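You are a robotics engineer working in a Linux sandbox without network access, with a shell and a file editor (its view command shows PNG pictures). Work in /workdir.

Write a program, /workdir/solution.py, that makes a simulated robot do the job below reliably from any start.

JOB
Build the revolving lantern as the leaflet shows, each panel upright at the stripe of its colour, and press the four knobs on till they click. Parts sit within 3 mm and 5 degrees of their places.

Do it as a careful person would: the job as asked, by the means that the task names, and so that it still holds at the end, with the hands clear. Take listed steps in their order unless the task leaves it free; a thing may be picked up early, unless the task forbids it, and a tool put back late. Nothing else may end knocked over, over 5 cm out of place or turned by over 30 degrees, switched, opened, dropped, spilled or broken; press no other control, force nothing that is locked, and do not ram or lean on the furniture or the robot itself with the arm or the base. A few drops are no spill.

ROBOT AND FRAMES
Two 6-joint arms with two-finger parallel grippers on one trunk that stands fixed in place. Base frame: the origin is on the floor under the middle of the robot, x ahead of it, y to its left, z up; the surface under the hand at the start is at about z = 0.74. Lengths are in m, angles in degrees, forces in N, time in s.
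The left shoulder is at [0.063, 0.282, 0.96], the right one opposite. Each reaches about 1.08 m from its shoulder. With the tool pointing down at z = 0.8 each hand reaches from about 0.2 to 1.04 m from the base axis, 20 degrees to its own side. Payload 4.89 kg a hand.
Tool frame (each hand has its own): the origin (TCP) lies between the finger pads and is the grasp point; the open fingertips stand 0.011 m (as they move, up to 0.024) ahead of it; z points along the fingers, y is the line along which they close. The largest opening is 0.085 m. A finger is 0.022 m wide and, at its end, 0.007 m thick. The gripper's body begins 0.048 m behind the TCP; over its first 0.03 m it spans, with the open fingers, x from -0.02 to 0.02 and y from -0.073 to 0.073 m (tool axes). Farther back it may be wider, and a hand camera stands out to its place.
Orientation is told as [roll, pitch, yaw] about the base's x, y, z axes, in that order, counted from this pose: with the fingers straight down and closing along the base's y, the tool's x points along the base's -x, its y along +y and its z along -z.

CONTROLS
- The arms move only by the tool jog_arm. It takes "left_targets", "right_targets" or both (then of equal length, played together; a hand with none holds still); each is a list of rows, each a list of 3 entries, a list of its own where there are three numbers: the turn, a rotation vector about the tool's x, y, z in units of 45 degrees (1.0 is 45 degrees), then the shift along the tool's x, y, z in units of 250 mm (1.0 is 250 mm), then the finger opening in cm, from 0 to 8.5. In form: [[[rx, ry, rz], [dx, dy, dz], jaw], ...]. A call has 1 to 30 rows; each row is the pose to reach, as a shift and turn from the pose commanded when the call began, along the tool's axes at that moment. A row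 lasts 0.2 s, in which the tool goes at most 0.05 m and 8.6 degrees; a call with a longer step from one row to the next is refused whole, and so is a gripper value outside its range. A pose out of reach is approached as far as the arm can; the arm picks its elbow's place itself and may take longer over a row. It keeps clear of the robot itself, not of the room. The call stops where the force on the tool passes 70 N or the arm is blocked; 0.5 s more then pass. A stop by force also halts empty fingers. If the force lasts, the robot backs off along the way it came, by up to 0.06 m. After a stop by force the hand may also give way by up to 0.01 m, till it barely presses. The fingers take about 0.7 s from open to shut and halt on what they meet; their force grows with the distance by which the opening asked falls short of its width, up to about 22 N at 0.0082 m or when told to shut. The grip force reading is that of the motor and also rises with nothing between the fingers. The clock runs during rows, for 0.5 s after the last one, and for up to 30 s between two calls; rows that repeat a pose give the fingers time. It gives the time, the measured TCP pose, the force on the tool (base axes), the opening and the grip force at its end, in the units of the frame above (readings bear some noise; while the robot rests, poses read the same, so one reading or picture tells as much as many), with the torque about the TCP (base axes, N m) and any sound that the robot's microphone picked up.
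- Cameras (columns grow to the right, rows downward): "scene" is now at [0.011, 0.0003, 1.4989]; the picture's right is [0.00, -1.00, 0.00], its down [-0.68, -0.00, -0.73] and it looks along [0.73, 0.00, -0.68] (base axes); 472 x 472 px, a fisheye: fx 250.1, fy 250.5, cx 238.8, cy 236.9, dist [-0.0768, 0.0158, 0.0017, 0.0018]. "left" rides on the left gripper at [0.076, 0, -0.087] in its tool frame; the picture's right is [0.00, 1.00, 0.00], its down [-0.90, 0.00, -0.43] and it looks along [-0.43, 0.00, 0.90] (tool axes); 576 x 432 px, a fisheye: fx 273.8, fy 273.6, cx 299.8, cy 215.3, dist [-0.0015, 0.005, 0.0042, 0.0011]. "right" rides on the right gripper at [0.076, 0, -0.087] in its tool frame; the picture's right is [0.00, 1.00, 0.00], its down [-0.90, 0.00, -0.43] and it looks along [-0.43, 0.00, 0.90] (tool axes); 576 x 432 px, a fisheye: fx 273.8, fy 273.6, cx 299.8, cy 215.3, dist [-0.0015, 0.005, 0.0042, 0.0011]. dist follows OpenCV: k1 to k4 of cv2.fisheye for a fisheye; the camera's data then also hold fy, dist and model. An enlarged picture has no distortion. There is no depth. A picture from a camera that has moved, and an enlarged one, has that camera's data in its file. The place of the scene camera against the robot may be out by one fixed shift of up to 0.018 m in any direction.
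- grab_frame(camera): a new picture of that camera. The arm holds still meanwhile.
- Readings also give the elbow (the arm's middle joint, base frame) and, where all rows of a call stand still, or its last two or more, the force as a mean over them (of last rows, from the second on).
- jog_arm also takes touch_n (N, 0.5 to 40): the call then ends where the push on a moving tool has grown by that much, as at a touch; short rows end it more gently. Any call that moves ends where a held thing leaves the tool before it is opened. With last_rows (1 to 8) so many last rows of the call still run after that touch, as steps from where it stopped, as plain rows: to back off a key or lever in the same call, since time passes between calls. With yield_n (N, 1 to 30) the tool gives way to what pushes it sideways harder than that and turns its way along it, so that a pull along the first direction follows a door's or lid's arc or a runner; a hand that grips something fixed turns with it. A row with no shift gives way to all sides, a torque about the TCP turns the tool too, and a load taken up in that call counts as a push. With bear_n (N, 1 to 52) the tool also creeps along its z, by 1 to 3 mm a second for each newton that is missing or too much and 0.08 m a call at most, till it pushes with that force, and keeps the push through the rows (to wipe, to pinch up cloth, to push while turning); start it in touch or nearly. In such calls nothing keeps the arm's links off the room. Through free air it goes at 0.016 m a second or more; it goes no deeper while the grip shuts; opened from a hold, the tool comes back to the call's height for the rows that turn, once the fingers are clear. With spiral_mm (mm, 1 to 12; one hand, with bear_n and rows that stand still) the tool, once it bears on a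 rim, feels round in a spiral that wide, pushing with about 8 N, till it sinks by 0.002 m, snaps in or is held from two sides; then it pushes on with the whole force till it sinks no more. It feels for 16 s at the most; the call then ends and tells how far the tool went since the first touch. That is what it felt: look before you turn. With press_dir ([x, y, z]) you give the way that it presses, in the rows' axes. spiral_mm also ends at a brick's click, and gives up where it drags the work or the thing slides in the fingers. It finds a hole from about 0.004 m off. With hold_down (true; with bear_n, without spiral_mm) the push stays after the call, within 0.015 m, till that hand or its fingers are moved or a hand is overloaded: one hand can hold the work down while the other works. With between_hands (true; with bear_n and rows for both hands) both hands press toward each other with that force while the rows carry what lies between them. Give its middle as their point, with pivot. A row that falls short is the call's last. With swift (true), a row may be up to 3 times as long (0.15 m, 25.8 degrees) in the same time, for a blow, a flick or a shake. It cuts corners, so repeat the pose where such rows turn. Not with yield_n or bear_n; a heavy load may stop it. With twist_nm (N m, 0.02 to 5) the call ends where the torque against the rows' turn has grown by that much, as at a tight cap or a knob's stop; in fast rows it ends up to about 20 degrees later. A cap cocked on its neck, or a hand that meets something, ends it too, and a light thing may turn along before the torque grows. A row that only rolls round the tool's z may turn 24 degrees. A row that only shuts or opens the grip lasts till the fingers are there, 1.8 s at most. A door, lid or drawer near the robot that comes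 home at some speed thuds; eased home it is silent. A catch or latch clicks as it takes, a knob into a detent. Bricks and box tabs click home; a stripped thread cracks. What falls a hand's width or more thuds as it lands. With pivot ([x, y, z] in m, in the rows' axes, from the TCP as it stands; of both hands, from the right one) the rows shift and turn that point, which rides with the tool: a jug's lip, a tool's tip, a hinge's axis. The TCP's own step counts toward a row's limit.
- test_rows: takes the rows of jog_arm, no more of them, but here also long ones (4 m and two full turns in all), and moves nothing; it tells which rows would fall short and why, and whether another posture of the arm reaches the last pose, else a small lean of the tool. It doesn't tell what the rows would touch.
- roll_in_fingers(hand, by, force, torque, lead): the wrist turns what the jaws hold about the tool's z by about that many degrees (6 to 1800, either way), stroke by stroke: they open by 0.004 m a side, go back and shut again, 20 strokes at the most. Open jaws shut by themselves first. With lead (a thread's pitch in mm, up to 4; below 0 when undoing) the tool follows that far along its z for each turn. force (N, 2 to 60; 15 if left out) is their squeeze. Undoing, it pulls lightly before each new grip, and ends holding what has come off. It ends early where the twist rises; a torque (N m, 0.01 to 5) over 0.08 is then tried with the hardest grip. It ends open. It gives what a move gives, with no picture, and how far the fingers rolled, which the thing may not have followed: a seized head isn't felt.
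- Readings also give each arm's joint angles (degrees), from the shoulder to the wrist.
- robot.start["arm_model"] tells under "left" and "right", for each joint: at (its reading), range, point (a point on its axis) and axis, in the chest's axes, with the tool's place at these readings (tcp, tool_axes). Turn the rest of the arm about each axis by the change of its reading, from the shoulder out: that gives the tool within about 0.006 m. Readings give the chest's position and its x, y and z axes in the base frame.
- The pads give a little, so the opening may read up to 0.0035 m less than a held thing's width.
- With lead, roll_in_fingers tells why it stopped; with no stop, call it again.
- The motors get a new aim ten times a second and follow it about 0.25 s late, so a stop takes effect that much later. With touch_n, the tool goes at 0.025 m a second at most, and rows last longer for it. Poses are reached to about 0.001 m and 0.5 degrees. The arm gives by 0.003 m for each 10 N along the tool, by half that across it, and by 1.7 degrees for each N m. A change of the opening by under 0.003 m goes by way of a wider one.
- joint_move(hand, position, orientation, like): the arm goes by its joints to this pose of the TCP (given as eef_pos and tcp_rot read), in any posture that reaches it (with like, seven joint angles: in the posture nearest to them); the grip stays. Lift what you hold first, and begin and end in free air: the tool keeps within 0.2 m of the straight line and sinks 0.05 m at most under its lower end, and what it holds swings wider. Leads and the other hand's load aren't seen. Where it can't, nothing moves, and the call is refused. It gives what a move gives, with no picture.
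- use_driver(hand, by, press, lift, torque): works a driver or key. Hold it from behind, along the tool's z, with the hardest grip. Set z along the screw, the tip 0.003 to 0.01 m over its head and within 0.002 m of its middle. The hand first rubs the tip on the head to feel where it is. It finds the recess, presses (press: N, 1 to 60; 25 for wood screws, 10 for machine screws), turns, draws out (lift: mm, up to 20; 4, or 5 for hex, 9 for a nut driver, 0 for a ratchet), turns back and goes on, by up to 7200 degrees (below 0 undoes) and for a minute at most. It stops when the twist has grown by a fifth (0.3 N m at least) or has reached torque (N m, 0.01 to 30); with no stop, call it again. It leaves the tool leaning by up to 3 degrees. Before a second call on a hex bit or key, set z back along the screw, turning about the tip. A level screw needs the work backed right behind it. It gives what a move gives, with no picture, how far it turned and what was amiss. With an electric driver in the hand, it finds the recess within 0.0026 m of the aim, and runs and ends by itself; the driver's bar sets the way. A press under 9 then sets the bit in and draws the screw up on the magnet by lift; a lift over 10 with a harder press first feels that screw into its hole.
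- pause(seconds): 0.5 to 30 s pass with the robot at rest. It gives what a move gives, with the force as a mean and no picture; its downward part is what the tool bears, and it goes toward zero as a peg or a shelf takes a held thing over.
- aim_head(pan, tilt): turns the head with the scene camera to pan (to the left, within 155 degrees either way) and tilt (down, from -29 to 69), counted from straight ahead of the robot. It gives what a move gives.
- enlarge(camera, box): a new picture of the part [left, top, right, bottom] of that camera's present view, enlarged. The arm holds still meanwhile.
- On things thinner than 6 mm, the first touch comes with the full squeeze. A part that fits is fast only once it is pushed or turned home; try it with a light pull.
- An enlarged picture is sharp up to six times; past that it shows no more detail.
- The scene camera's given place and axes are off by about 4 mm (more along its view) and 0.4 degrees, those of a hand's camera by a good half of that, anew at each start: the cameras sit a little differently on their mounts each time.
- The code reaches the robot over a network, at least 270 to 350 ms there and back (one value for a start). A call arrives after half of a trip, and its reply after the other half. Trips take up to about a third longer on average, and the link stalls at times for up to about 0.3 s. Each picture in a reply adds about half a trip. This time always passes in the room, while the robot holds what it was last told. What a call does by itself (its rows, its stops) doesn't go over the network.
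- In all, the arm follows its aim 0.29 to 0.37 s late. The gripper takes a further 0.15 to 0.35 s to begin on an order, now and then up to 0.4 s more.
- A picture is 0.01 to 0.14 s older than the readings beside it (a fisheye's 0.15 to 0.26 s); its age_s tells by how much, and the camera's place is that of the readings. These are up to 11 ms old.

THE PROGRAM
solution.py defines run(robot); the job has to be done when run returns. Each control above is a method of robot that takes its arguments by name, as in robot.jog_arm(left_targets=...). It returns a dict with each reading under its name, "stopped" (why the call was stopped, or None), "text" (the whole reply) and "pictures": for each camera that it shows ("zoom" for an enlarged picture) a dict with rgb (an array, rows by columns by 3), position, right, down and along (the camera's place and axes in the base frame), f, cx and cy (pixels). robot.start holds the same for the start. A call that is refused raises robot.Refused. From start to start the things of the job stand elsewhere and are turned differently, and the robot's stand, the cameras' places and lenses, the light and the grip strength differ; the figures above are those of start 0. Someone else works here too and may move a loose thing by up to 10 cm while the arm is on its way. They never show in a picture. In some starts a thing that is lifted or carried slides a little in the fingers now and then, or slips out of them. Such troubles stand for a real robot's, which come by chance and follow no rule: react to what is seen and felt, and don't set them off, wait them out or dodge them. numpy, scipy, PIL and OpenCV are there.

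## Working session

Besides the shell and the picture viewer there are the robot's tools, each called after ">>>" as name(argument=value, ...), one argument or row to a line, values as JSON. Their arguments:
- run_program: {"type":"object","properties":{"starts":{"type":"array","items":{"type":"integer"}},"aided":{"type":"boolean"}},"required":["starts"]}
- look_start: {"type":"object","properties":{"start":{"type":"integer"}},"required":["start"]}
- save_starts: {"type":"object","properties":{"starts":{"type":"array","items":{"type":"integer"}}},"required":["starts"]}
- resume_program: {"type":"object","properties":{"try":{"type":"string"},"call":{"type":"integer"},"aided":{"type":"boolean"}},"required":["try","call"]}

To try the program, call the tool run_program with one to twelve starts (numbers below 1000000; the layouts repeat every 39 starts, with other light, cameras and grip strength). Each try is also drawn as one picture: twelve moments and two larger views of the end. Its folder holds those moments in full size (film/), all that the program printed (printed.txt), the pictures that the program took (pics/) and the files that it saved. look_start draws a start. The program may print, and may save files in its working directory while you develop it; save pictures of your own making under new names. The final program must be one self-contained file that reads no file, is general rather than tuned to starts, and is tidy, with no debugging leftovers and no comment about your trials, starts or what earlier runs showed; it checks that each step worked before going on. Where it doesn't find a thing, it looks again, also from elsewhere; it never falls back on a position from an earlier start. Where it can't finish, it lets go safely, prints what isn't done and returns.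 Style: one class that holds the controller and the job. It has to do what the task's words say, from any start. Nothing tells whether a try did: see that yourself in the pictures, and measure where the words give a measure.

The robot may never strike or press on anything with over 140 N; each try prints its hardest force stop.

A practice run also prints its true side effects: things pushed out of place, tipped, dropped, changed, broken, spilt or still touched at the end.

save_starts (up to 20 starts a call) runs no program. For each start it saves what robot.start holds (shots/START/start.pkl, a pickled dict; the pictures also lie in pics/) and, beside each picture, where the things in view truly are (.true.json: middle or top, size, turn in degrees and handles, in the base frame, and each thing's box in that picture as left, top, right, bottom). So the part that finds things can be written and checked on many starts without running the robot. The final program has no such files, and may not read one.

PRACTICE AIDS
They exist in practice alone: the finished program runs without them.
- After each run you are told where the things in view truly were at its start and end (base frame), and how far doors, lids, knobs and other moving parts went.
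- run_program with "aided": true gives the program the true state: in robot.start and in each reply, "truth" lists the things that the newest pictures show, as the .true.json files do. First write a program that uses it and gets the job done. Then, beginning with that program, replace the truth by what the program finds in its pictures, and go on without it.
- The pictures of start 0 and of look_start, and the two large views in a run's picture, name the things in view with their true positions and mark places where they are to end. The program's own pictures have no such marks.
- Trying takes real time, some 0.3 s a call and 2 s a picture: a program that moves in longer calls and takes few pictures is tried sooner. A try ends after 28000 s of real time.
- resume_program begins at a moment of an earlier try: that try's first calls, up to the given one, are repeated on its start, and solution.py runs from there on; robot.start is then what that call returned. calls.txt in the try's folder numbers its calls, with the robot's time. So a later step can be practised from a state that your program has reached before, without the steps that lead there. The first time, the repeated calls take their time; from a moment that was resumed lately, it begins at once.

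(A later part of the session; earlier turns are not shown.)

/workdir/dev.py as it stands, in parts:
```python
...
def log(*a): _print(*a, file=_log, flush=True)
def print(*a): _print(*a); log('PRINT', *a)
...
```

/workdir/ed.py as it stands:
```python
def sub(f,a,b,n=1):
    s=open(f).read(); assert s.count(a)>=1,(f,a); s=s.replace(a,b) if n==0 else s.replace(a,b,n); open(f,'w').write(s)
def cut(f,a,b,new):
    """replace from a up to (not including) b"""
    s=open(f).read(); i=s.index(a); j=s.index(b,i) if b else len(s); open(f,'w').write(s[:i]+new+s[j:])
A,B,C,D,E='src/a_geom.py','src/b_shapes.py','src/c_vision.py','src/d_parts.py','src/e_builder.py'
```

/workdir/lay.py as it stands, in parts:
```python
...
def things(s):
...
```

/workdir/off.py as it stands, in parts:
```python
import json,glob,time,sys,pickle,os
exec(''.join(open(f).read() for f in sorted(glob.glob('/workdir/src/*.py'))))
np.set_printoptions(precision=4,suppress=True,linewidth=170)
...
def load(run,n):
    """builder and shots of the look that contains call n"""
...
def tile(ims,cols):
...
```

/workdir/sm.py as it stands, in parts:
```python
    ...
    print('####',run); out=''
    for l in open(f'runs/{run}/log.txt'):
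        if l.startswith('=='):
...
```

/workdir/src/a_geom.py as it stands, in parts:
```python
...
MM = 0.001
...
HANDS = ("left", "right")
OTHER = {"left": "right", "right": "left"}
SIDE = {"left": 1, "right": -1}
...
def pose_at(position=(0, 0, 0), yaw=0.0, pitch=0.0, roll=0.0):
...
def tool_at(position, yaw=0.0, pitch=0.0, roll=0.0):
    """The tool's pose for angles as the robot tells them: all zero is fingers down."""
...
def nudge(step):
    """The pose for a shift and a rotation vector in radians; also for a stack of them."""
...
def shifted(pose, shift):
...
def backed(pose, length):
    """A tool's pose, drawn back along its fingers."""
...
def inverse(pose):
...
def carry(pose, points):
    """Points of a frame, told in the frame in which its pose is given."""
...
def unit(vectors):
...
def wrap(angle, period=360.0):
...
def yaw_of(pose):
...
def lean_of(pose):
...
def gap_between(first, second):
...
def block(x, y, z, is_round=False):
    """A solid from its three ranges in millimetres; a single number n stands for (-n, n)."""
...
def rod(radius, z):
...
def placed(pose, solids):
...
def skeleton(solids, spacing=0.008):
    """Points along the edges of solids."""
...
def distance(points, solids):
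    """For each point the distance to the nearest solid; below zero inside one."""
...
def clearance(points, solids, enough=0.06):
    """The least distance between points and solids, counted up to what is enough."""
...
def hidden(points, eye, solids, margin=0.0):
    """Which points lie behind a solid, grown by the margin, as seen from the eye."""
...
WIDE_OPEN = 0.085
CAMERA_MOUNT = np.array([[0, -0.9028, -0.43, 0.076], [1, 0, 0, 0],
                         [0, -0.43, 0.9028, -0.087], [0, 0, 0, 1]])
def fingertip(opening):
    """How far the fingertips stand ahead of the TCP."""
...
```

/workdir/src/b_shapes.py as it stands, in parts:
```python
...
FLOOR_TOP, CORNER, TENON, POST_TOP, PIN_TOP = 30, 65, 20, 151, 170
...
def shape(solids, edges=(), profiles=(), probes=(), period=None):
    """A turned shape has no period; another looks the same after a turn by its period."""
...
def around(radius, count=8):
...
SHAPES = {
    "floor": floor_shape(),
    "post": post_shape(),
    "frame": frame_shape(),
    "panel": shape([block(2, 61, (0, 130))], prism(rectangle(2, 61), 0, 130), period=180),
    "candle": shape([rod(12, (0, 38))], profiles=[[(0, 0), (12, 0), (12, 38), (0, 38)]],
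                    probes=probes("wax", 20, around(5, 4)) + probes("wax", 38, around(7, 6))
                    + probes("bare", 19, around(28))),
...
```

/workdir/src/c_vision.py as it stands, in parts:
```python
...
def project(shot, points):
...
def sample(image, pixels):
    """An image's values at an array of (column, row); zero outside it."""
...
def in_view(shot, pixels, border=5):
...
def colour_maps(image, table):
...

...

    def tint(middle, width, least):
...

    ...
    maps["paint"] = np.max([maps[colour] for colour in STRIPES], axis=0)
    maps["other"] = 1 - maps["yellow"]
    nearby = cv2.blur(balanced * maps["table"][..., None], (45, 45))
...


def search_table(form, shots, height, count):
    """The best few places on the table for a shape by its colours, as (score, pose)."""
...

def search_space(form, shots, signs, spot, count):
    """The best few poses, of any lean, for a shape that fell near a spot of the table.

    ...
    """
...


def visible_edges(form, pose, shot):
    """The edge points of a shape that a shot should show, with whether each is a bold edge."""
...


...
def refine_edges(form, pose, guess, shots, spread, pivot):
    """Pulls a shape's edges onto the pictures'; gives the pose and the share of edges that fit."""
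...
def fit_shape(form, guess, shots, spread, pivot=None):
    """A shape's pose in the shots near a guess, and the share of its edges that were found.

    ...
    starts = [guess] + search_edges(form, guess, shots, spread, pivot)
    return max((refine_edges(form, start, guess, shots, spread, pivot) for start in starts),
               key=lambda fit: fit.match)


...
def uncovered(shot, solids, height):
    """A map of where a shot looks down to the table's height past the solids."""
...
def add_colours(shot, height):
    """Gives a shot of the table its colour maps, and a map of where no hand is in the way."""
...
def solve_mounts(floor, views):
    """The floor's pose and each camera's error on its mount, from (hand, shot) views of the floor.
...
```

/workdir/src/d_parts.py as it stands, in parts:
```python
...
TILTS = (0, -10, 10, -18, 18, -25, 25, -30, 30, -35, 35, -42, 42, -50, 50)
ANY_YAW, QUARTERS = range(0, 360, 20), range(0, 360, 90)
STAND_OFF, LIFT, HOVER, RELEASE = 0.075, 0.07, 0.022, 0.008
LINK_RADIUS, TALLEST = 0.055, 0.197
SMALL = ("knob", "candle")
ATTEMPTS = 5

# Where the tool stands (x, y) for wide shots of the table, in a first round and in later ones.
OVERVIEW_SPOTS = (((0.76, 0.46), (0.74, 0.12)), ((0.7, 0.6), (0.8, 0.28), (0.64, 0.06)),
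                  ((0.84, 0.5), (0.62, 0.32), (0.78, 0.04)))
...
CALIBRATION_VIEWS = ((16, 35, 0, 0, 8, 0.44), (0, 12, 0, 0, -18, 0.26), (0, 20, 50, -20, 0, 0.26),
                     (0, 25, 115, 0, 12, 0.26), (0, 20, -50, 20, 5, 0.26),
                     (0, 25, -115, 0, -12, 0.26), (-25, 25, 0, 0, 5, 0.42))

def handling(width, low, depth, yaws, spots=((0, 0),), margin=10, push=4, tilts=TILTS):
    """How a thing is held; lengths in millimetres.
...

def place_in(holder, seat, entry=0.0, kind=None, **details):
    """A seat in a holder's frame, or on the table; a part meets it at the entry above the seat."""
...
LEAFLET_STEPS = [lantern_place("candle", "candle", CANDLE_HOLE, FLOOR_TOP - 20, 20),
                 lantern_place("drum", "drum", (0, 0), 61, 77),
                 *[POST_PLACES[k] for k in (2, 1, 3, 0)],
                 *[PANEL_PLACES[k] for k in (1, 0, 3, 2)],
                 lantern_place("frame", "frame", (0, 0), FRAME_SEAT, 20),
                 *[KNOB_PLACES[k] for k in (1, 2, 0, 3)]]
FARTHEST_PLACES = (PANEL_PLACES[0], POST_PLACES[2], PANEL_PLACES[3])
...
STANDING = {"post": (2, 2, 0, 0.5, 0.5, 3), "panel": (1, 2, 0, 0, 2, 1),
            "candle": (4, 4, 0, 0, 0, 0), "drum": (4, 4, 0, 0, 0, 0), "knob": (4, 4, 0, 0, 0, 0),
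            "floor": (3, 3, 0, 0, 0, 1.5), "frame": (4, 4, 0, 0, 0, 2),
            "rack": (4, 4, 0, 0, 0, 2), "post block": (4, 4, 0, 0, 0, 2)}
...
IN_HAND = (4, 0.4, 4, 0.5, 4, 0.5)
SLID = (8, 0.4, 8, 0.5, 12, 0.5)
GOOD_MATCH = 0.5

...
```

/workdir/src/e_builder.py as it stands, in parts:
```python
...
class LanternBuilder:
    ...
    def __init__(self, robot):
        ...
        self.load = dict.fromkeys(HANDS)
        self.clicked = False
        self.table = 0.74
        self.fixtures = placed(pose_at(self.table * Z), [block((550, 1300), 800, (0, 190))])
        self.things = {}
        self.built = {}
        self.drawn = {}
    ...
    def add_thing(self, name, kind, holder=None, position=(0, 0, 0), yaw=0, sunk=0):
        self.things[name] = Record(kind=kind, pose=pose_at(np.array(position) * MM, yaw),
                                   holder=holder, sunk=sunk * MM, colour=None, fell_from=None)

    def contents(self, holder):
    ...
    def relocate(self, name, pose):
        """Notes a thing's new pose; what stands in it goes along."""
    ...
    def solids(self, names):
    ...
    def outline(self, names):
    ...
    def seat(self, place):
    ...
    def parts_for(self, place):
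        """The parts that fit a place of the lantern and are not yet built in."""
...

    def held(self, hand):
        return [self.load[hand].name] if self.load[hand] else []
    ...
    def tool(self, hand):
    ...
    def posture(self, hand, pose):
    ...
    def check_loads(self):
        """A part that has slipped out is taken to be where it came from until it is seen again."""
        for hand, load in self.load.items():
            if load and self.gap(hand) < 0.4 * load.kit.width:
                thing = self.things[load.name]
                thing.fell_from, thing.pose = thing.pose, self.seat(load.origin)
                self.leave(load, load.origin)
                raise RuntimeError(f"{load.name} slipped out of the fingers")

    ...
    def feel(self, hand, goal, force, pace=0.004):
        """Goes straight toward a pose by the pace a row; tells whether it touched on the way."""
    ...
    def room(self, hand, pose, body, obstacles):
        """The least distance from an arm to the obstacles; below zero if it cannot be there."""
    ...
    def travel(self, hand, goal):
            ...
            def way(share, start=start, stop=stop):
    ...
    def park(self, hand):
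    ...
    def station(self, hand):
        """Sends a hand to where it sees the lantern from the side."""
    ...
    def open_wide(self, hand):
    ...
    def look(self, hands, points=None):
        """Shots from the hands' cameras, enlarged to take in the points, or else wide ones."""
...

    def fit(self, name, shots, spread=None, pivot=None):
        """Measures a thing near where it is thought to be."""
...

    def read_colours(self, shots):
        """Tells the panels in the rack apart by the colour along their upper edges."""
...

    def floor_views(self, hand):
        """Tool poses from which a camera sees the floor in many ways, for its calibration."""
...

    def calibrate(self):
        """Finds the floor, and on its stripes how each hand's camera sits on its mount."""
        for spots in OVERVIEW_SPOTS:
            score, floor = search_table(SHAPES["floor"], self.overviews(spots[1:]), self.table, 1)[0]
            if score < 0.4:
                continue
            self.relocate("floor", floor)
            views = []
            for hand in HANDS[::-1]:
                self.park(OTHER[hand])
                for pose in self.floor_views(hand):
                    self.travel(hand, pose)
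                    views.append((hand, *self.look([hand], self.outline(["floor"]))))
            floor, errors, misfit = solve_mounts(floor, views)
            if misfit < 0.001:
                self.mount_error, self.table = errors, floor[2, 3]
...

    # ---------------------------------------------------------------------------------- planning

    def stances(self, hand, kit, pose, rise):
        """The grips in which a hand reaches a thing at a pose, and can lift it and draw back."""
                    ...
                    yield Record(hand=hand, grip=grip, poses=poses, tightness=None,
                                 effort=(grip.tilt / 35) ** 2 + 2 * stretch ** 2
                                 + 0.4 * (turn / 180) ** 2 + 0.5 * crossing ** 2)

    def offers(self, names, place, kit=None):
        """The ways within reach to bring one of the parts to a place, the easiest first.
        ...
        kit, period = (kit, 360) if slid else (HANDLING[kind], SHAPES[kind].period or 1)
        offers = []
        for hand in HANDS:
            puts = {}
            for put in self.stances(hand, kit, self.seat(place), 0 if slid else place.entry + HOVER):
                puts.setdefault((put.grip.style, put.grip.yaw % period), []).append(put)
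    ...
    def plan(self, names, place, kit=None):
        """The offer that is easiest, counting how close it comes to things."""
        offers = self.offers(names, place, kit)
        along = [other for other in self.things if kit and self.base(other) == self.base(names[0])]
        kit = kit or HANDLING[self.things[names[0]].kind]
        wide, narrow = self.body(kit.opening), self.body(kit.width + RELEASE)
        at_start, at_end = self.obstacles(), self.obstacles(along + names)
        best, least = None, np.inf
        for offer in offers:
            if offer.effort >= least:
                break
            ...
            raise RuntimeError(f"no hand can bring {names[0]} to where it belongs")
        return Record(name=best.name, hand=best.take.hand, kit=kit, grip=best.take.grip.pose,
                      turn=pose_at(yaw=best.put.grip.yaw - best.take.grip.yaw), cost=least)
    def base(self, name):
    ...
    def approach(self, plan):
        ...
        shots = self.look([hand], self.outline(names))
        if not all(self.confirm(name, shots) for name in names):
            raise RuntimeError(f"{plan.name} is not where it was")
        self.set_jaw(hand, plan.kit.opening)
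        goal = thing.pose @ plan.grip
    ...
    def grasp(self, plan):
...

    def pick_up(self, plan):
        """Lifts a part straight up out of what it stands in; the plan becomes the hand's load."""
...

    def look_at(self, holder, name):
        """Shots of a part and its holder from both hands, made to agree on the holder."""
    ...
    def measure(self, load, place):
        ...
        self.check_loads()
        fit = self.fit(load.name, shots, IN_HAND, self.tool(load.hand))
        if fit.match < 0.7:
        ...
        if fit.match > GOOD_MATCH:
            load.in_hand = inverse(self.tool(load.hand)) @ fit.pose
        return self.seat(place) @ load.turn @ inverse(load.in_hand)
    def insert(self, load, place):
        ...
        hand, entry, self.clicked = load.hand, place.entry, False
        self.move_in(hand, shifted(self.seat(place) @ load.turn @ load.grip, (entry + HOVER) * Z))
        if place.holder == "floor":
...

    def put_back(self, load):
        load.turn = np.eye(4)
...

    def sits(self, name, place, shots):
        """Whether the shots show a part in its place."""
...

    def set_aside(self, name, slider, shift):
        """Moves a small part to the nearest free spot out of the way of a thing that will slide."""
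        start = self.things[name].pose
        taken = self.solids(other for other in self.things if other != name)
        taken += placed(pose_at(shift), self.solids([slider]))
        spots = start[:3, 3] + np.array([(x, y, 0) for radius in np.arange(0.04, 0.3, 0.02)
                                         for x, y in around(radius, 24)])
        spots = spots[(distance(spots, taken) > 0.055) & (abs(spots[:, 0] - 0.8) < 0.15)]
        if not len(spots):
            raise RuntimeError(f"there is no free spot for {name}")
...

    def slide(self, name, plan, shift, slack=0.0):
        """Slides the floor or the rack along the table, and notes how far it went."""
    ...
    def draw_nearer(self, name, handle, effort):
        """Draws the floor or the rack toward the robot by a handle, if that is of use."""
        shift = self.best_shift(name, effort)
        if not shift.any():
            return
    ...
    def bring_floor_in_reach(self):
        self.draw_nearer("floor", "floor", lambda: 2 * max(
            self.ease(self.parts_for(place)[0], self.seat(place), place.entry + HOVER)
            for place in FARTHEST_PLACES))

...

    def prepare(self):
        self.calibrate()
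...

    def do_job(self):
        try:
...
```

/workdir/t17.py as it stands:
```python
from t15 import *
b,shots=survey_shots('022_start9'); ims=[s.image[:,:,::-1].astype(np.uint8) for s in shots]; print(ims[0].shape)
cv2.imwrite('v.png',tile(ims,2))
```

```bash
cd /workdir && grep -n "fit post" runs/022_start3/log.txt | awk -F'@' '{print $2}' | sed -n '/^1[6-9][0-9]\|^2[0-9][0-9]/p' | cut -c1-70 | head -40; python - <<'EOF'
import sys,os; sys.path.insert(0,'/workdir')
from off import *
import re
ims=[]
for run in ('022_start3','022_start9'):
  L=open(f'runs/{run}/log.txt').read()
  ns=[int(n) for n in re.findall(r'fit candle @(\d+)',L[L.index('== MOUNT candle'):])][:2]
  for n in ns:
    b,shots=load(run,n); s=shots[0]; c=project(s,carry(b.things['candle'].pose,[(0,0,.03)]))[0]; r=s.focal*.028/gap_between(s.pose,b.things['candle'].pose)
    ims.append(cv2.resize(cv2.getRectSubPix(s.image[:,:,::-1].astype(np.uint8),(int(2*r),int(2*r)),tuple(c)),(250,250)))
cv2.imwrite('v.png',tile(ims,4))
EOF
```

```text
167 m0.83 d[-0.71, -0.73, 1.2, 0.26, 0.19, -0.08] at[0.8405 0.1295 0.7
171 m0.82 d[0.31, -0.19, -0.71, 0.0, -0.08, -0.03] at[0.8398 0.1294 0.
182 m0.87 d[-0.03, -0.33, -0.2, -0.19, -0.06, -0.13] at[0.8404 0.1297 
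187 m1.00 d[-0.23, 1.69, 0.0, 0.0, 0.0, 0.04] at[ 0.7756 -0.1477  0.74
187 m0.95 d[0.63, -0.41, -0.01, -0.22, 0.02, 0.51] at[ 0.8024 -0.2214 
198 m0.65 d[1.88, 0.36, 7.27, -0.23, -0.07, 0.07] at[ 0.8421 -0.0014  
198 m0.75 d[1.62, 0.35, 10.57, -0.07, 1.49, 0.17] at[ 0.8425 -0.0044  
202 m0.82 d[1.09, 0.09, 3.8, -0.08, -0.34, -0.03] at[0.8425 0.0005 0.7
208 m0.83 d[1.25, 0.22, 4.05, 0.02, -0.46, -0.12] at[0.8431 0.0014 0.7
219 m0.89 d[0.12, 0.12, -0.08, -0.0, -0.23, 0.5] at[0.843  0.001  0.75
223 m1.00 d[0.22, -0.51, 0.0, 0.0, 0.0, -0.03] at[ 0.7759 -0.1481  0.7
223 m0.94 d[-0.58, -0.56, -0.0, -0.26, 0.37, 0.49] at[ 0.767  -0.123  
234 m0.88 d[0.74, 0.39, -0.45, 0.14, 0.26, 0.01] at[0.7104 0.1278 0.79
238 m0.88 d[-0.02, -0.06, -0.11, -0.05, -0.08, -0.05] at[0.7104 0.128 
249 m0.82 d[-0.34, -0.2, -0.05, -0.03, 0.07, -0.26] at[0.7107 0.1283 0
253 m0.99 d[-0.07, 0.07, 0.0, 0.0, 0.0, -0.03] at[ 0.7758 -0.1481  0.7
253 m0.94 d[0.15, -0.48, 0.0, -0.22, 0.0, 0.78] at[ 0.7847 -0.1728  0.
264 m0.86 d[-0.59, 0.57, -0.82, -0.05, -0.04, 0.11] at[ 0.7111 -0.0014
268 m0.84 d[-0.55, 0.06, 0.21, -0.03, 0.01, 0.03] at[ 0.7119 -0.0018  
279 m0.91 d[0.2, -0.4, -0.14, -0.15, 0.02, 0.06] at[ 0.7125 -0.0015  0
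```

View /workdir/v.png

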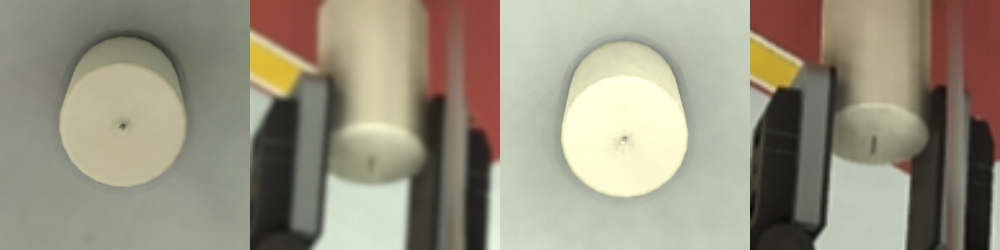

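```bash
cd /workdir && python - <<'EOF'
from ed import *
# ---------------- shapes
sub(B,'''profiles=[[(0, 0), (12, 0), (12, 38), (0, 38)]],''','''
                    profiles=[[(0, 0), (12, 0), (12, 38), (0, 38)], [(0.5, 38), (0.5, 45)]],''')
sub(B,'shape([rod(12, (0, 38))], \n','shape([rod(12, (0, 38))],\n')
# ---------------- vision
cut(C,'def search_space','def visible_edges','''def search_space(form, shots, signs, start, height, count):
    """The best few poses, of any lean, for a shape that has fallen from a pose toward the table.

    Each shot has a map of signs: above zero where it shows the shape, below where it cannot be.
    """
    random = np.random.default_rng(0)
    middle = (form.skeleton.min(0) + form.skeleton.max(0)) / 2
    points = 0.93 * random.permutation(form.skeleton - middle)[:48]
    spots = random.uniform((-0.2, -0.2, 0), (0.2, 0.2, 0.12), (20000, 3)) + (*start[:2, 3], height)
    poses = nudge(np.c_[spots, random.normal(0, (0.8, 0.8, 0.3), spots.shape)])[:, None]
    poses = poses @ pose_at(yaw=yaw_of(start))
    for size in np.geomspace(0.02, 0.001, 24):
        placings = points @ poses[..., :3, :3].swapaxes(-1, -2) + poses[..., None, :3, 3]
        scores = np.mean([sample(cv2.GaussianBlur(sign, (0, 0), size * shot.focal), project(
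            shot, placings)).mean(-1) for shot, sign in zip(shots, signs)], axis=0)
        scores -= 20 * np.maximum(height - placings[..., 2].min(-1), 0)
        scores -= 0.3 * np.maximum(1.2 - (poses[..., :3, :3] * start[:3, :3]).sum((-1, -2)), 0)
        order = np.argsort(-scores.max(1))[:150]
        best = poses[order, scores[order].argmax(1)]
        steps = random.normal(0, 0.6 * size, (len(best), 24, 6)) / np.repeat([1, points.max()], 3)
        steps[:, 0] = 0
        poses = best[:, None] @ nudge(steps.reshape(-1, 6)).reshape(len(best), -1, 4, 4)
    found = []
    for pose in best @ pose_at(-middle):
        if all(gap_between(pose, other) > 0.012 for other in found):
            found.append(pose)
    return found[:count]


def colour_share(form, pose, shots, colour):
    """How much of a shape's outline shows a colour, where the shots should see it."""
    middle = form.skeleton.mean(0)
    points, shown = carry(pose, middle + 0.93 * (form.skeleton - middle)), []
    for shot in shots:
        pixels = project(shot, points)
        seen = in_view(shot, pixels) & ~hidden(points, shot.pose[:3, 3], shot.blockers, 0.001)
        shown += list(sample(shot.colours[colour], pixels)[seen])
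    return sum(shown) / (len(shown) + 10)


''')
# ---------------- parts
cut(D,'def handling(','def place_in(','''def handling(width, low, depth, yaws, spots=((0, 0),), margin=10, push=4, tilts=TILTS, slid=False):
    """How a thing is held; lengths in millimetres.

    The fingers reach down to one of the heights low, and the spot lies the depth behind their
    tips. They come with the margin to either side, and put the thing in with the push at most.
    """
    grips = []
    for yaw, tilt, (along, across), height in product(yaws, tilts, spots, low):
        sine = np.sin(np.radians(tilt))
        tips = np.array([along - depth * sine, across, height + 11 * abs(sine)]) * MM
        grips.append(Record(pose=pose_at(yaw=yaw) @ backed(tool_at(tips, 0, tilt), fingertip(width * MM)),
                            yaw=yaw, style=(tilt, along, across, height),
                            effort=(tilt / 35) ** 2 + (height - low[0]) / 3))
    return Record(grips=grips, width=width * MM, opening=(width + 2 * margin) * MM, push=push, slid=slid)


PANEL_SPOTS = ((0, 0), (-15, 0), (15, 0))
HANDLING = {
    "candle": handling(24, [22], 8, ANY_YAW, push=6),
    "drum": handling(14, [73], 8, ANY_YAW, push=6),
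    "post": handling(18, [116], 17, QUARTERS, margin=7, push=10),
    "panel": handling(4, [100, 116], 15, (90, 270), PANEL_SPOTS, margin=7, push=6),
    "frame": handling(28, [2], 0, QUARTERS, ((0, -CORNER), (0, CORNER))),
    "knob": handling(19, [3], 8, ANY_YAW, push=8),
}
# A small part that lies on its side is set upright, or else first turned to lie another way.
RIGHTING = {"knob": handling(19, [-4.5], 0, ANY_YAW, tilts=(-40, 50)),
            "candle": handling(24, [6], 2, ANY_YAW, tilts=(-40, 50))}
TURNING = {"knob": handling(19, [-4], 6, (0, 180), tilts=(-90, 90)),
           "candle": handling(24, [8], 7, (0, 180), tilts=(-90, 90))}
# The floor is drawn by its spindle and the rack by a panel; open fingers shove them back.
DRAWING = {"floor": handling(3.2, [FLOOR_TOP + 4], 10, ANY_YAW, slid=True),
           "rack": handling(4, [100], 15, (90, 270), PANEL_SPOTS, margin=7, slid=True)}
SHOVE_GAP = 12
SHOVING = {name: handling(60, [8], 0, (0,), ((-half - 11 - SHOVE_GAP, 0),), 0,
                          tilts=(-18, -25, -35), slid=True)
           for name, half in (("floor", 90), ("rack", 85))}


def lying(kind, spot, yaw):
    """The pose of a small part that lies on its side over a spot of the table, its top to a yaw."""
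    half = SHAPES[kind].solids[0].half
    return pose_at(spot + half[0] * Z, yaw, 90) @ pose_at(-SHAPES[kind].skeleton.mean(0))


''')
sub(D,'''GOOD_MATCH = 0.5''','''LYING = (0.5, 3, 3, 8, 8, 0)
FALLEN = (2, 2, 2, 2, 2, 2)
GOOD_MATCH, SURE_MATCH = 0.5, 0.8''')
sub(D,'''SMALL = ("knob", "candle")
''','''SMALL = ("knob", "candle")
OWN_COLOUR = {"post": "tan", "frame": "red"}
''')
sub(C,'''    maps["other"] = 1''','''    maps["tan"] = tint(38, 8, 0.4)
    maps["other"] = 1''')
# ---------------- builder
sub(E,"colour=None, fell_from=None)","colour=None, fall=None)")
sub(E,"        self.clicked = False\n","        self.clicked = False\n        self.setbacks = 0\n")
sub(E,"thing.fell_from, thing.pose = thing.pose, self.seat(load.origin)\n                self.leave(load, load.origin)\n","self.give_up(load)\n")
sub(E,"                thing = self.things[load.name]\n                self.give_up","                self.give_up")
sub(E,'''        """A part that has slipped out is taken to be where it came from until it is seen again."""
''','')
cut(E,"    def fit(self, name","    def read_colours",'''    def fit(self, name, shots, spread=None, pivot=None, guess=None):
        """Measures a thing near a guess, or else near where it is thought to be."""
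        thing = self.things[name]
        guess = thing.pose if guess is None else guess
        if spread is None:
            stands = thing.holder or lean_of(guess) < 0.1
            spread = STANDING[thing.kind] if stands else LYING if thing.kind in SMALL else FALLEN
        others = self.solids(other for other in self.things if other != name)
        for shot in shots:
            shot.blockers = shot.hands + others
        return fit_shape(SHAPES[thing.kind], guess, shots, spread, pivot)

    def confirm(self, name, shots, spread=None):
        """Notes a thing's measured pose if it is about where it is thought to be."""
        thing = self.things[name]
        fits = [self.fit(name, shots, spread)]
        if thing.holder == "rack" and fits[0].match < SURE_MATCH:
            fits += [self.fit(name, shots, guess=righting(thing) @ thing.pose @ pose_at(pitch=lean))
                     for lean in (-4, 4)]
        fit = best_of(fits)
        if fit.match > GOOD_MATCH:
            self.relocate(name, fit.pose)
        return fit.match > GOOD_MATCH

    def overviews(self, skipped=0):
        """Wide shots of the table by both hands; after each setback they are taken from elsewhere."""
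        shots = []
        for hand in HANDS:
            self.park(OTHER[hand])
            for x, y in OVERVIEW_SPOTS[self.setbacks % len(OVERVIEW_SPOTS)][skipped:]:
                self.travel(hand, tool_at((x, SIDE[hand] * y, self.table + 0.4), 0, -8))
                self.open_wide(hand)
                shots += self.look([hand])
                shots[-1].hands += self.solids(self.contents("hand"))
                add_colours(shots[-1], self.table)
        return shots

    def close_shots(self, hand, name, views):
        """Shots of a thing from those of the views that a hand can take."""
        middle = self.outline([name]).mean(0)
        bearing = np.degrees(np.arctan2(*(middle - self.shoulder[hand])[1::-1]))
        body, obstacles, side, shots = self.body(WIDE_OPEN), self.obstacles(), SIDE[hand], []
        self.park(OTHER[hand])
        for swing, lean, spin, right, down, least in views:
            axes = tool_at((0, 0, 0), bearing - side * swing, -lean) @ pose_at(yaw=side * spin)
            ray = unit(np.array([*np.tan(np.radians([side * right, down])), 1]))
            for length in np.arange(least, 0.5, 0.02):
                pose = shifted(axes, middle - carry(axes @ CAMERA_MOUNT, length * ray))
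                if self.room(hand, pose, body, obstacles) > 0.015:
                    self.travel(hand, pose)
                    shots += self.look([hand], self.outline([name]))
                    break
        return shots

    def search(self, name, shots):
        """Looks for an upright thing all over the table, by its colours and then by its edges."""
        thing, found = self.things[name], []
        form, last = SHAPES[thing.kind], thing.pose
        others = self.solids(other for other in self.things if self.base(other) != name)
        may_lie = thing.kind in SMALL and thing.fall
        for score, pose in search_table(form, shots, self.table, 7 if thing.kind == "knob" else 3):
            if score < 0.3 or distance(pose[None, :3, 3] + 0.005 * Z, others)[0] < 0.003:
                continue
            for yaw in (0, 90) if thing.kind == "rack" else (0,):
                self.relocate(name, pose_at(pose[:3, 3], wrap(yaw_of(pose) + yaw, form.period or 360)))
                fit = self.fit(name, shots)
                self.relocate(name, fit.pose)
                matches = [fit.match] + [self.fit(part, shots).match for part in self.contents(name)]
                if may_lie:
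                    found.append((score * (1 + fit.match) / 2, fit.pose))
                elif fit.match > GOOD_MATCH and clearance(self.outline([name]), others) > -0.003:
                    found.append((score * np.mean(matches), fit.pose))
        merit, pose = max(found, key=lambda entry: entry[0], default=(0, last))
        self.relocate(name, pose if merit > 0.4 else last)
        return merit > 0.4

    def search_fallen(self, name, shots):
        """Looks for a large part that was dropped: in a place of its own, or anywhere near."""
        thing = self.things[name]
        form, colour = SHAPES[thing.kind], thing.colour or OWN_COLOUR[thing.kind]
        others = [other for other in self.things if other != name]
        alike = [other for other in others if colour in SHAPES[self.things[other].kind].colours]
        signs = [shot.open * uncovered(shot, self.solids(alike), self.table) * np.maximum(
            shot.colours[colour] - 0.4, -0.4 * uncovered(shot, self.solids(others), self.table))
                 for shot in shots]
        guesses = [self.seat(place) for place in thing.fall.places]
        guesses += search_space(form, shots, signs, thing.fall.pose, self.table, 3)
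        fits = [self.fit(name, shots, FALLEN, guess @ pose_at(form.skeleton.mean(0)), guess)
                for guess in guesses]
        for fit in fits:
            fit.match *= colour_share(form, fit.pose, shots, colour)
        if best_of(fits).match < GOOD_MATCH:
            return False
        thing.pose, thing.holder, thing.sunk = best_of(fits).pose, None, 0
        for place in thing.fall.places:
            if place.holder and gap_between(thing.pose, self.seat(place)) < 0.005:
                thing.holder, thing.sunk = place.holder, place.entry
        return True

    def find(self, name, shots):
        """Finds a thing that is not where it was thought to be, or that was dropped."""
        thing = self.things[name]
        if SHAPES[thing.kind].probes and self.search(name, shots):
            return True
        return bool(thing.fall) and thing.kind not in (*SMALL, "drum") and self.search_fallen(name, shots)

    def survey(self):
        """Finds anew all things but the built-in parts; what it misses counts as out of reach."""
        shots = self.overviews()
        loose = [name for name, thing in self.things.items() if thing.holder is None or thing.fall]
        missing = [name for name in loose if self.things[name].fall or not self.confirm(name, shots)]
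        for name in missing:
            self.relocate(name, pose_at())
        missing = [name for name in missing if not self.find(name, shots)]
        for name in self.contents("post block") + self.contents("rack"):
            self.confirm(name, shots)
        if "rack" not in missing:
            self.read_colours(shots)
        return missing

''')
cut(E,"    def floor_views(","    # ---------------------------------------------------------------------------------- planning",'''    def calibrate(self):
        """Finds the floor, and on its stripes how each hand's camera sits on its mount."""
        score, floor = search_table(SHAPES["floor"], self.overviews(1), self.table, 1)[0]
        if score < 0.4:
            raise RuntimeError("the lantern's floor is not in sight")
        self.relocate("floor", floor)
        floor, errors, misfit = solve_mounts(floor, [
            (hand, shot) for hand in HANDS[::-1]
            for shot in self.close_shots(hand, "floor", CALIBRATION_VIEWS)])
        if misfit > 0.001:
            raise RuntimeError("the views of the floor do not agree")
        self.mount_error, self.table = errors, floor[2, 3]
        self.relocate("floor", floor)

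''')
EOF
grep -n "def base" -A4 src/e_builder.py; sed -n '/^def shape/,/^def probes/p' src/b_shapes.py
```

```text
492:    def base(self, name):
493-        """The thing on the table in which a thing stands, or else the thing itself."""
494-        return self.things[name].holder or name
495-
496-    # ---------------------------------------------------------------------------------- handling
def shape(solids, edges=(), profiles=(), probes=(), period=None):
    """A turned shape has no period; another looks the same after a turn by its period."""
    edges = list(edges) + [row for profile in profiles for row in rims(profile)]
    return Record(solids=solids, edges=np.array(edges), profiles=profiles, probes=probes,
                  period=period, skeleton=skeleton(solids))


def probes(colour, height, places):
```

```bash
cd /workdir && python - <<'EOF'
from ed import *
sub(B,"period=period, skeleton=skeleton(solids))","colours={probe[3] for probe in probes}, period=period, skeleton=skeleton(solids))")
sub(D,'OWN_COLOUR = {"post": "tan", "frame": "red"}','OWN_COLOUR = {"candle": "wax", "drum": "yellow", "post": "tan", "frame": "red", "knob": "yellow"}')
sub(D,'def place_in(','''def righting(thing):
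    """The move that sets a thing upright in its holder."""
    middle = thing.pose @ pose_at(thing.sunk / 2 * Z)
    return pose_at(middle[:3, 3], yaw_of(middle)) @ inverse(middle) if thing.holder else np.eye(4)


def place_in(''')
sub(C,'''    return max((refine_edges(form, start, guess, shots, spread, pivot) for start in starts),
               key=lambda fit: fit.match)
''','''    return best_of(refine_edges(form, start, guess, shots, spread, pivot) for start in starts)


def best_of(fits):
    return max(fits, key=lambda fit: fit.match)
''')
sub(E,"colour=None, fall=None)","colour=None, home=None, fall=None)")
sub(E,"self.give_up(load)","self.note_fall(load)")
sub(E,"        self.things = {}\n","        self.work_area = []\n        self.things = {}\n")
cut(E,"    def find(self, name","    def read_colours",'''    def survey(self):
        """Finds anew all things but the built-in parts; gives those that it cannot find."""
        shots = self.overviews()
        astray = {name: thing.pose for name, thing in self.things.items()
                  if thing.fall or not (thing.holder or self.confirm(name, shots))}
        for name in astray:
            self.things[name].holder = None
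            self.relocate(name, NOWHERE)
        missing = [name for name in astray if not self.search(name, shots)
                   and not (self.things[name].fall and self.search_fallen(name, shots))]
        for name in missing:
            self.relocate(name, NOWHERE if self.things[name].fall else astray[name])
        for name in self.contents("post block") + self.contents("rack"):
            self.confirm(name, shots)
        if "rack" not in missing:
            self.read_colours(shots)
        return missing

''')
sub(E,"        for score, pose in search_table(form, shots, self.table, 7 if thing.kind == \"knob\" else 3):",
"        count = 7 if thing.kind == \"knob\" else 3\n        for score, pose in search_table(form, shots, self.table, count) if form.probes else ():")
sub(D,"ATTEMPTS = 5\n","ATTEMPTS = 5\nNOWHERE = pose_at()\n")
sub(E,"effort=(grip.tilt / 35) ** 2 + 2 * stretch ** 2","effort=grip.effort + 2 * stretch ** 2")
cut(E,"    def offers(","        offers = []",'''    def offers(self, names, place, kit):
        """The ways within reach to bring one of the parts to a place, the easiest first."""
        slid = kit.slid
        period = 360 if slid else SHAPES[self.things[names[0]].kind].period or 1
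''')
sub(E,'''        offers = self.offers(names, place, kit)
        along = [other for other in self.things if kit and self.base(other) == self.base(names[0])]
        kit = kit or HANDLING[self.things[names[0]].kind]
''','''        kit = kit or HANDLING[self.things[names[0]].kind]
        along = [other for other in self.things if kit.slid and self.base(other) == self.base(names[0])]
''')
sub(E,"        for offer in offers:\n            if offer.effort >= least","        for offer in self.offers(names, place, kit):\n            if offer.effort >= least")
sub(E,"hand=best.take.hand, kit=kit, grip=best.take.grip.pose,","hand=best.take.hand, kit=kit, grip=best.take.grip.pose, place=place,")
sub(E,'''        if not all(self.confirm(name, shots) for name in names):
            raise RuntimeError(f"{plan.name} is not where it was")
''','''        for name in names:
            if not self.confirm(name, shots):
                self.things[name].fall = self.things[name].fall or self.things[name].holder and Record(
                    pose=thing.pose, places=[self.place_of(name)])
                raise RuntimeError(f"{name} is not where it was")
''')
cut(E,"    def pick_up(self, plan):","    def look_at(",'''    def place_of(self, name):
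        """The place in which a thing stands."""
        thing = self.things[name]
        frame = self.things[thing.holder].pose if thing.holder else np.eye(4)
        return place_in(thing.holder, inverse(frame) @ righting(thing) @ thing.pose, thing.sunk)

    def pick_up(self, plan):
        """Lifts a part straight up out of what it stands in; the plan becomes the hand's load."""
        self.grasp(plan)
        hand, thing, place = plan.hand, self.things[plan.name], self.place_of(plan.name)
        start, rise = righting(thing) @ self.tool(hand), thing.sunk + 0.012
        while rise < LIFT and self.posture(hand, shifted(start, (rise + 0.01) * Z)):
            rise += 0.01
        if thing.holder != "floor" and lean_of(place.seat) < 0.1:
            thing.home = place
        plan.in_hand, thing.holder, thing.fall = inverse(plan.grip), "hand", None
        self.load[hand] = plan
        if self.feel(hand, shifted(start, rise * Z), 15):
            self.feel(hand, start, 3)
            self.leave(plan, place)
            raise RuntimeError(f"{plan.name} does not come free")

''')
cut(E,"        fit = self.fit(load.name, shots, IN_HAND","        if fit.match > GOOD_MATCH:\n            load.in_hand",'''        tool, pose = self.tool(load.hand), self.things[load.name].pose
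        fit = self.fit(load.name, shots, IN_HAND, tool)
        slid = best_of(self.fit(load.name, shots, SLID, tool, shifted(pose, -drop * MM * Z))
                       for drop in SLIDES)
        fit = slid if slid.match > fit.match + 0.04 else fit
''')
sub(E,"load.in_hand = inverse(self.tool(load.hand)) @ fit.pose","load.in_hand = inverse(tool) @ fit.pose")
sub(D,"SLID = (8, 0.4, 8, 0.5, 12, 0.5)","SLID, SLIDES = (4, 0.4, 4, 0.5, 10, 0.5), (0, 10, 20, 30)")
sub(E,"load.turn @ load.grip, (entry + HOVER) * Z))","load.turn @ load.grip, (entry + load.kit.hover) * Z))")
sub(E,"0 if slid else place.entry + HOVER)","0 if slid else place.entry + kit.hover)")
sub(E,"self.seat(place), place.entry + HOVER)\n            for place in FARTHEST_PLACES","self.seat(place), place.entry + HANDLING[place.kind].hover)\n            for place in FARTHEST_PLACES")
sub(D,"push=4, tilts=TILTS, slid=False):","push=4, hover=22,\n             tilts=TILTS, slid=False):")
sub(D,"push=push, slid=slid)","push=push,\n                  hover=hover * MM, slid=slid)")
sub(D,"They come with the margin to either side, and put the thing in with the push at most.","They come with the margin to either side. The thing is measured at the hover above its\n    place and put in with the push at most, or else it is only slid along the table.")
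sub(D,"margin=7, push=10)","margin=7, push=10, hover=40)")
sub(D,"STAND_OFF, LIFT, HOVER, RELEASE = 0.075, 0.07, 0.022, 0.008","STAND_OFF, LIFT, RELEASE = 0.075, 0.07, 0.008")
cut(E,"    def put_back(self, load):","    def sits(",'''    def note_fall(self, load):
        """Opens the fingers; until it is seen again, the part is taken to be where it came from."""
        thing = self.things[load.name]
        thing.fall = Record(pose=thing.pose, places=[thing.home, load.place])
        thing.pose = self.seat(thing.home)
        self.leave(load, thing.home)

    def set_down(self, load):
        """Puts a part in its planned place outside the lantern, or else rests it on what is there."""
        if not self.insert(load, load.place):
            self.feel(load.hand, shifted(self.aim[load.hand], -0.03 * Z), 2.5, 0.002)
            self.note_fall(load)
            raise RuntimeError(f"{load.name} could not be set down in its place")
        self.leave(load, load.place)
        self.things[load.name].pose = self.seat(load.place) @ load.turn

    def put_back(self, load):
        load.place, load.turn = self.things[load.name].home, np.eye(4)
        self.set_down(load)

    def empty_hands(self, but_for=None):
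        for load in self.load.values():
            if load and load.place is not but_for:
                self.put_back(load)

    def free_spot(self, name, taken=()):
        """A roomy spot of the table near a small part, clear of things and of the solids taken."""
        start = np.r_[self.things[name].pose[:2, 3], self.table]
        spots = start + [(x, y, 0) for radius in np.arange(0, 0.3, 0.02) for x, y in around(radius, 24)]
        room = distance(spots, [*self.solids(other for other in self.things if other != name), *taken])
        free = (room > 0.05) & (distance(spots, self.work_area) < 0)
        if not free.any():
            raise RuntimeError(f"there is no free spot for {name}")
        cost = np.linalg.norm(spots - start, axis=1) - 2 * np.minimum(room, 0.09)
        return spots[free][cost[free].argmin()]

    def stand_up(self, name):
        """Sees how a small part that was dropped has come to rest, and sets it upright if need be."""
        thing = self.things[name]
        for _ in range(4):
            spot = np.r_[self.outline([name]).mean(0)[:2], self.table]
            shots = self.close_shots(self.hand_for(name), name, CALIBRATION_VIEWS[1:4])
            guesses = [pose_at(spot)] + [lying(thing.kind, spot, yaw) for yaw in range(0, 360, 30)]
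            fit = best_of(self.fit(name, shots, guess=guess) for guess in guesses)
            if fit.match < GOOD_MATCH:
                raise RuntimeError(f"{name} is not where it was")
            thing.pose, thing.fall = fit.pose, None
            if lean_of(fit.pose) < 45:
                return
            spot = self.free_spot(name)
            try:
                load = self.plan([name], place_in(None, pose_at(spot + 0.006 * Z)), RIGHTING[thing.kind])
            except RuntimeError:
                load = self.plan([name], place_in(None, lying(thing.kind, spot, 180)), TURNING[thing.kind])
            self.pick_up(load)
            self.set_down(load)
            thing.fall = Record(pose=thing.pose, places=[])
        raise RuntimeError(f"{name} does not stay upright")

''')
cut(E,"    def set_aside(","    def slide(",'''    def set_aside(self, name, slider, shift):
        """Moves a small part out of the way of a thing that will slide by a shift."""
        taken = [solid for share in (0.5, 1)
                 for solid in placed(pose_at(share * shift), self.solids([slider]))]
        load = self.plan([name], place_in(None, pose_at(self.free_spot(name, taken))))
        self.pick_up(load)
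        self.set_down(load)

''')
sub(E,'''        shift = self.best_shift(name, effort)
        if not shift.any():''','''        self.put_in_order()
        shift = self.best_shift(name, effort)
        if not shift.any():''')
sub(E,'''        thing = self.things[name]
        hand = "left" if thing.pose[1, 3] > 0 else "right"
        return min((stance.effort for stance in self.stances(hand, HANDLING[thing.kind], pose, rise)),
                   default=np.inf)
''','''        stances = self.stances(self.hand_for(name), HANDLING[self.things[name].kind], pose, rise)
        return min((stance.effort for stance in stances), default=np.inf)
''')
sub(E,"    def held(self, hand):",'''    def hand_for(self, name):
        return "left" if self.things[name].pose[1, 3] > 0 else "right"

    def held(self, hand):''')
sub(E,'''    def empty_hands(self, but_for=None):
        for load in self.load.values():
            if load and load.place is not but_for:
                self.put_back(load)

''','')
cut(E,"    def prepare(self):","    def do_job(",'''    def take_stock(self):
        """Finds all things; the leaflet's stand and the table's edges lie at known ways from the floor."""
        floor = self.things["floor"].pose
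        self.fixtures = placed(floor, [block((240, 400), 280, (0, 340))])
        self.work_area = placed(floor, [block((-180, 100), 560, 10)])
        missing = self.survey()
        if missing:
            raise RuntimeError(f"not in sight: {', '.join(missing)}")

    def empty_hands(self, but_for=None):
        for load in self.load.values():
            if load and load.place is not but_for:
                self.put_back(load)

    def put_in_order(self, place=None):
        """Puts back what is held and not meant for the place, and stands up what has fallen over."""
        self.empty_hands(place)
        for name, thing in self.things.items():
            if thing.kind in SMALL and thing.fall and not thing.holder and not any(self.load.values()):
                self.stand_up(name)

    def check_in(self, name, place):
        """Counts a part as built in if it is seen to sit in its place, or was heard to click."""
        if self.sits(name, place, self.look_at("floor", name)) or self.clicked:
            self.built[place.title], self.things[name].fall = name, None
        return place.title in self.built

    def mount(self, place):
        """Brings a part to its place in the lantern and makes sure that it sits there."""
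        self.put_in_order(place)
        names = self.parts_for(place)
        left_in = [name for name in names if self.things[name].holder == "floor"]
        if left_in:
            for hand in HANDS:
                self.station(hand)
            if self.check_in(left_in[0], place):
                return
        load = self.load["left"] or self.load["right"]
        if not load:
            load = self.plan(left_in or names, place)
            self.pick_up(load)
        if not self.insert(load, place):
            self.put_back(load)
            raise RuntimeError(f"{load.name} does not go into its place")
        self.leave(load, place)
        if not self.check_in(load.name, place):
            raise RuntimeError(f"{load.name} does not sit in its place")

    def attempt(self, step, *arguments):
        """Tries a step a few times, and looks over the whole table after each setback."""
        for count in range(ATTEMPTS):
            try:
                if count:
                    self.survey()
                return step(*arguments)
            except (RuntimeError, self.robot.Refused) as setback:
                print(f"Setback: {setback}.")
                self.setbacks += 1
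        raise RuntimeError(f"the step '{step.__name__.replace('_', ' ')}' failed again and again")

    def build(self):
        for step in (self.calibrate, self.take_stock, self.bring_rack_in_reach,
                     self.bring_floor_in_reach):
            self.attempt(step)
        for place in LEAFLET_STEPS:
            self.attempt(self.mount, place)

    def tidy_up(self):
        """Sets down what is held, returns what was drawn nearer and takes the hands away."""
        steps = [(self.empty_hands,)] + [(self.shove_back, name) for name in list(self.drawn)[::-1]]
        for step in steps + [(self.park, hand) for hand in HANDS]:
            try:
                self.attempt(*step)
            except RuntimeError as trouble:
                print(f"Not done: {trouble}.")

''')
sub(E,"            thing.pose, thing.fall = fit.pose, None\n            if lean_of(fit.pose) < 45:\n                return","            thing.pose = fit.pose\n            if lean_of(fit.pose) < 45:\n                thing.fall = None\n                return")
EOF
sed -n '/def approach/,/def grasp/p' src/e_builder.py
```

```text
    def approach(self, plan):
        """Brings the open fingers to a thing, after a last look at it and its holder."""
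        hand, thing = plan.hand, self.things[plan.name]
        self.station(OTHER[hand])
        self.move_in(hand, backed(thing.pose @ plan.grip, STAND_OFF))
        self.open_wide(hand)
        names = [name for name in (thing.holder, plan.name) if name]
        shots = self.look([hand], self.outline(names))
        for name in names:
            if not self.confirm(name, shots):
                self.things[name].fall = self.things[name].fall or self.things[name].holder and Record(
                    pose=thing.pose, places=[self.place_of(name)])
                raise RuntimeError(f"{name} is not where it was")
        self.set_jaw(hand, plan.kit.opening)
        goal = thing.pose @ plan.grip
        self.glide(hand, backed(goal, STAND_OFF - 0.015))
        if self.feel(hand, backed(goal, 0.003), 5):
            self.glide(hand, backed(self.aim[hand], STAND_OFF))
            raise RuntimeError(f"something is in the way of {plan.name}")
        if self.feel(hand, goal, 3, 0.001):
            self.glide(hand, shifted(self.aim[hand], 0.0015 * Z))

    def grasp(self, plan):
```

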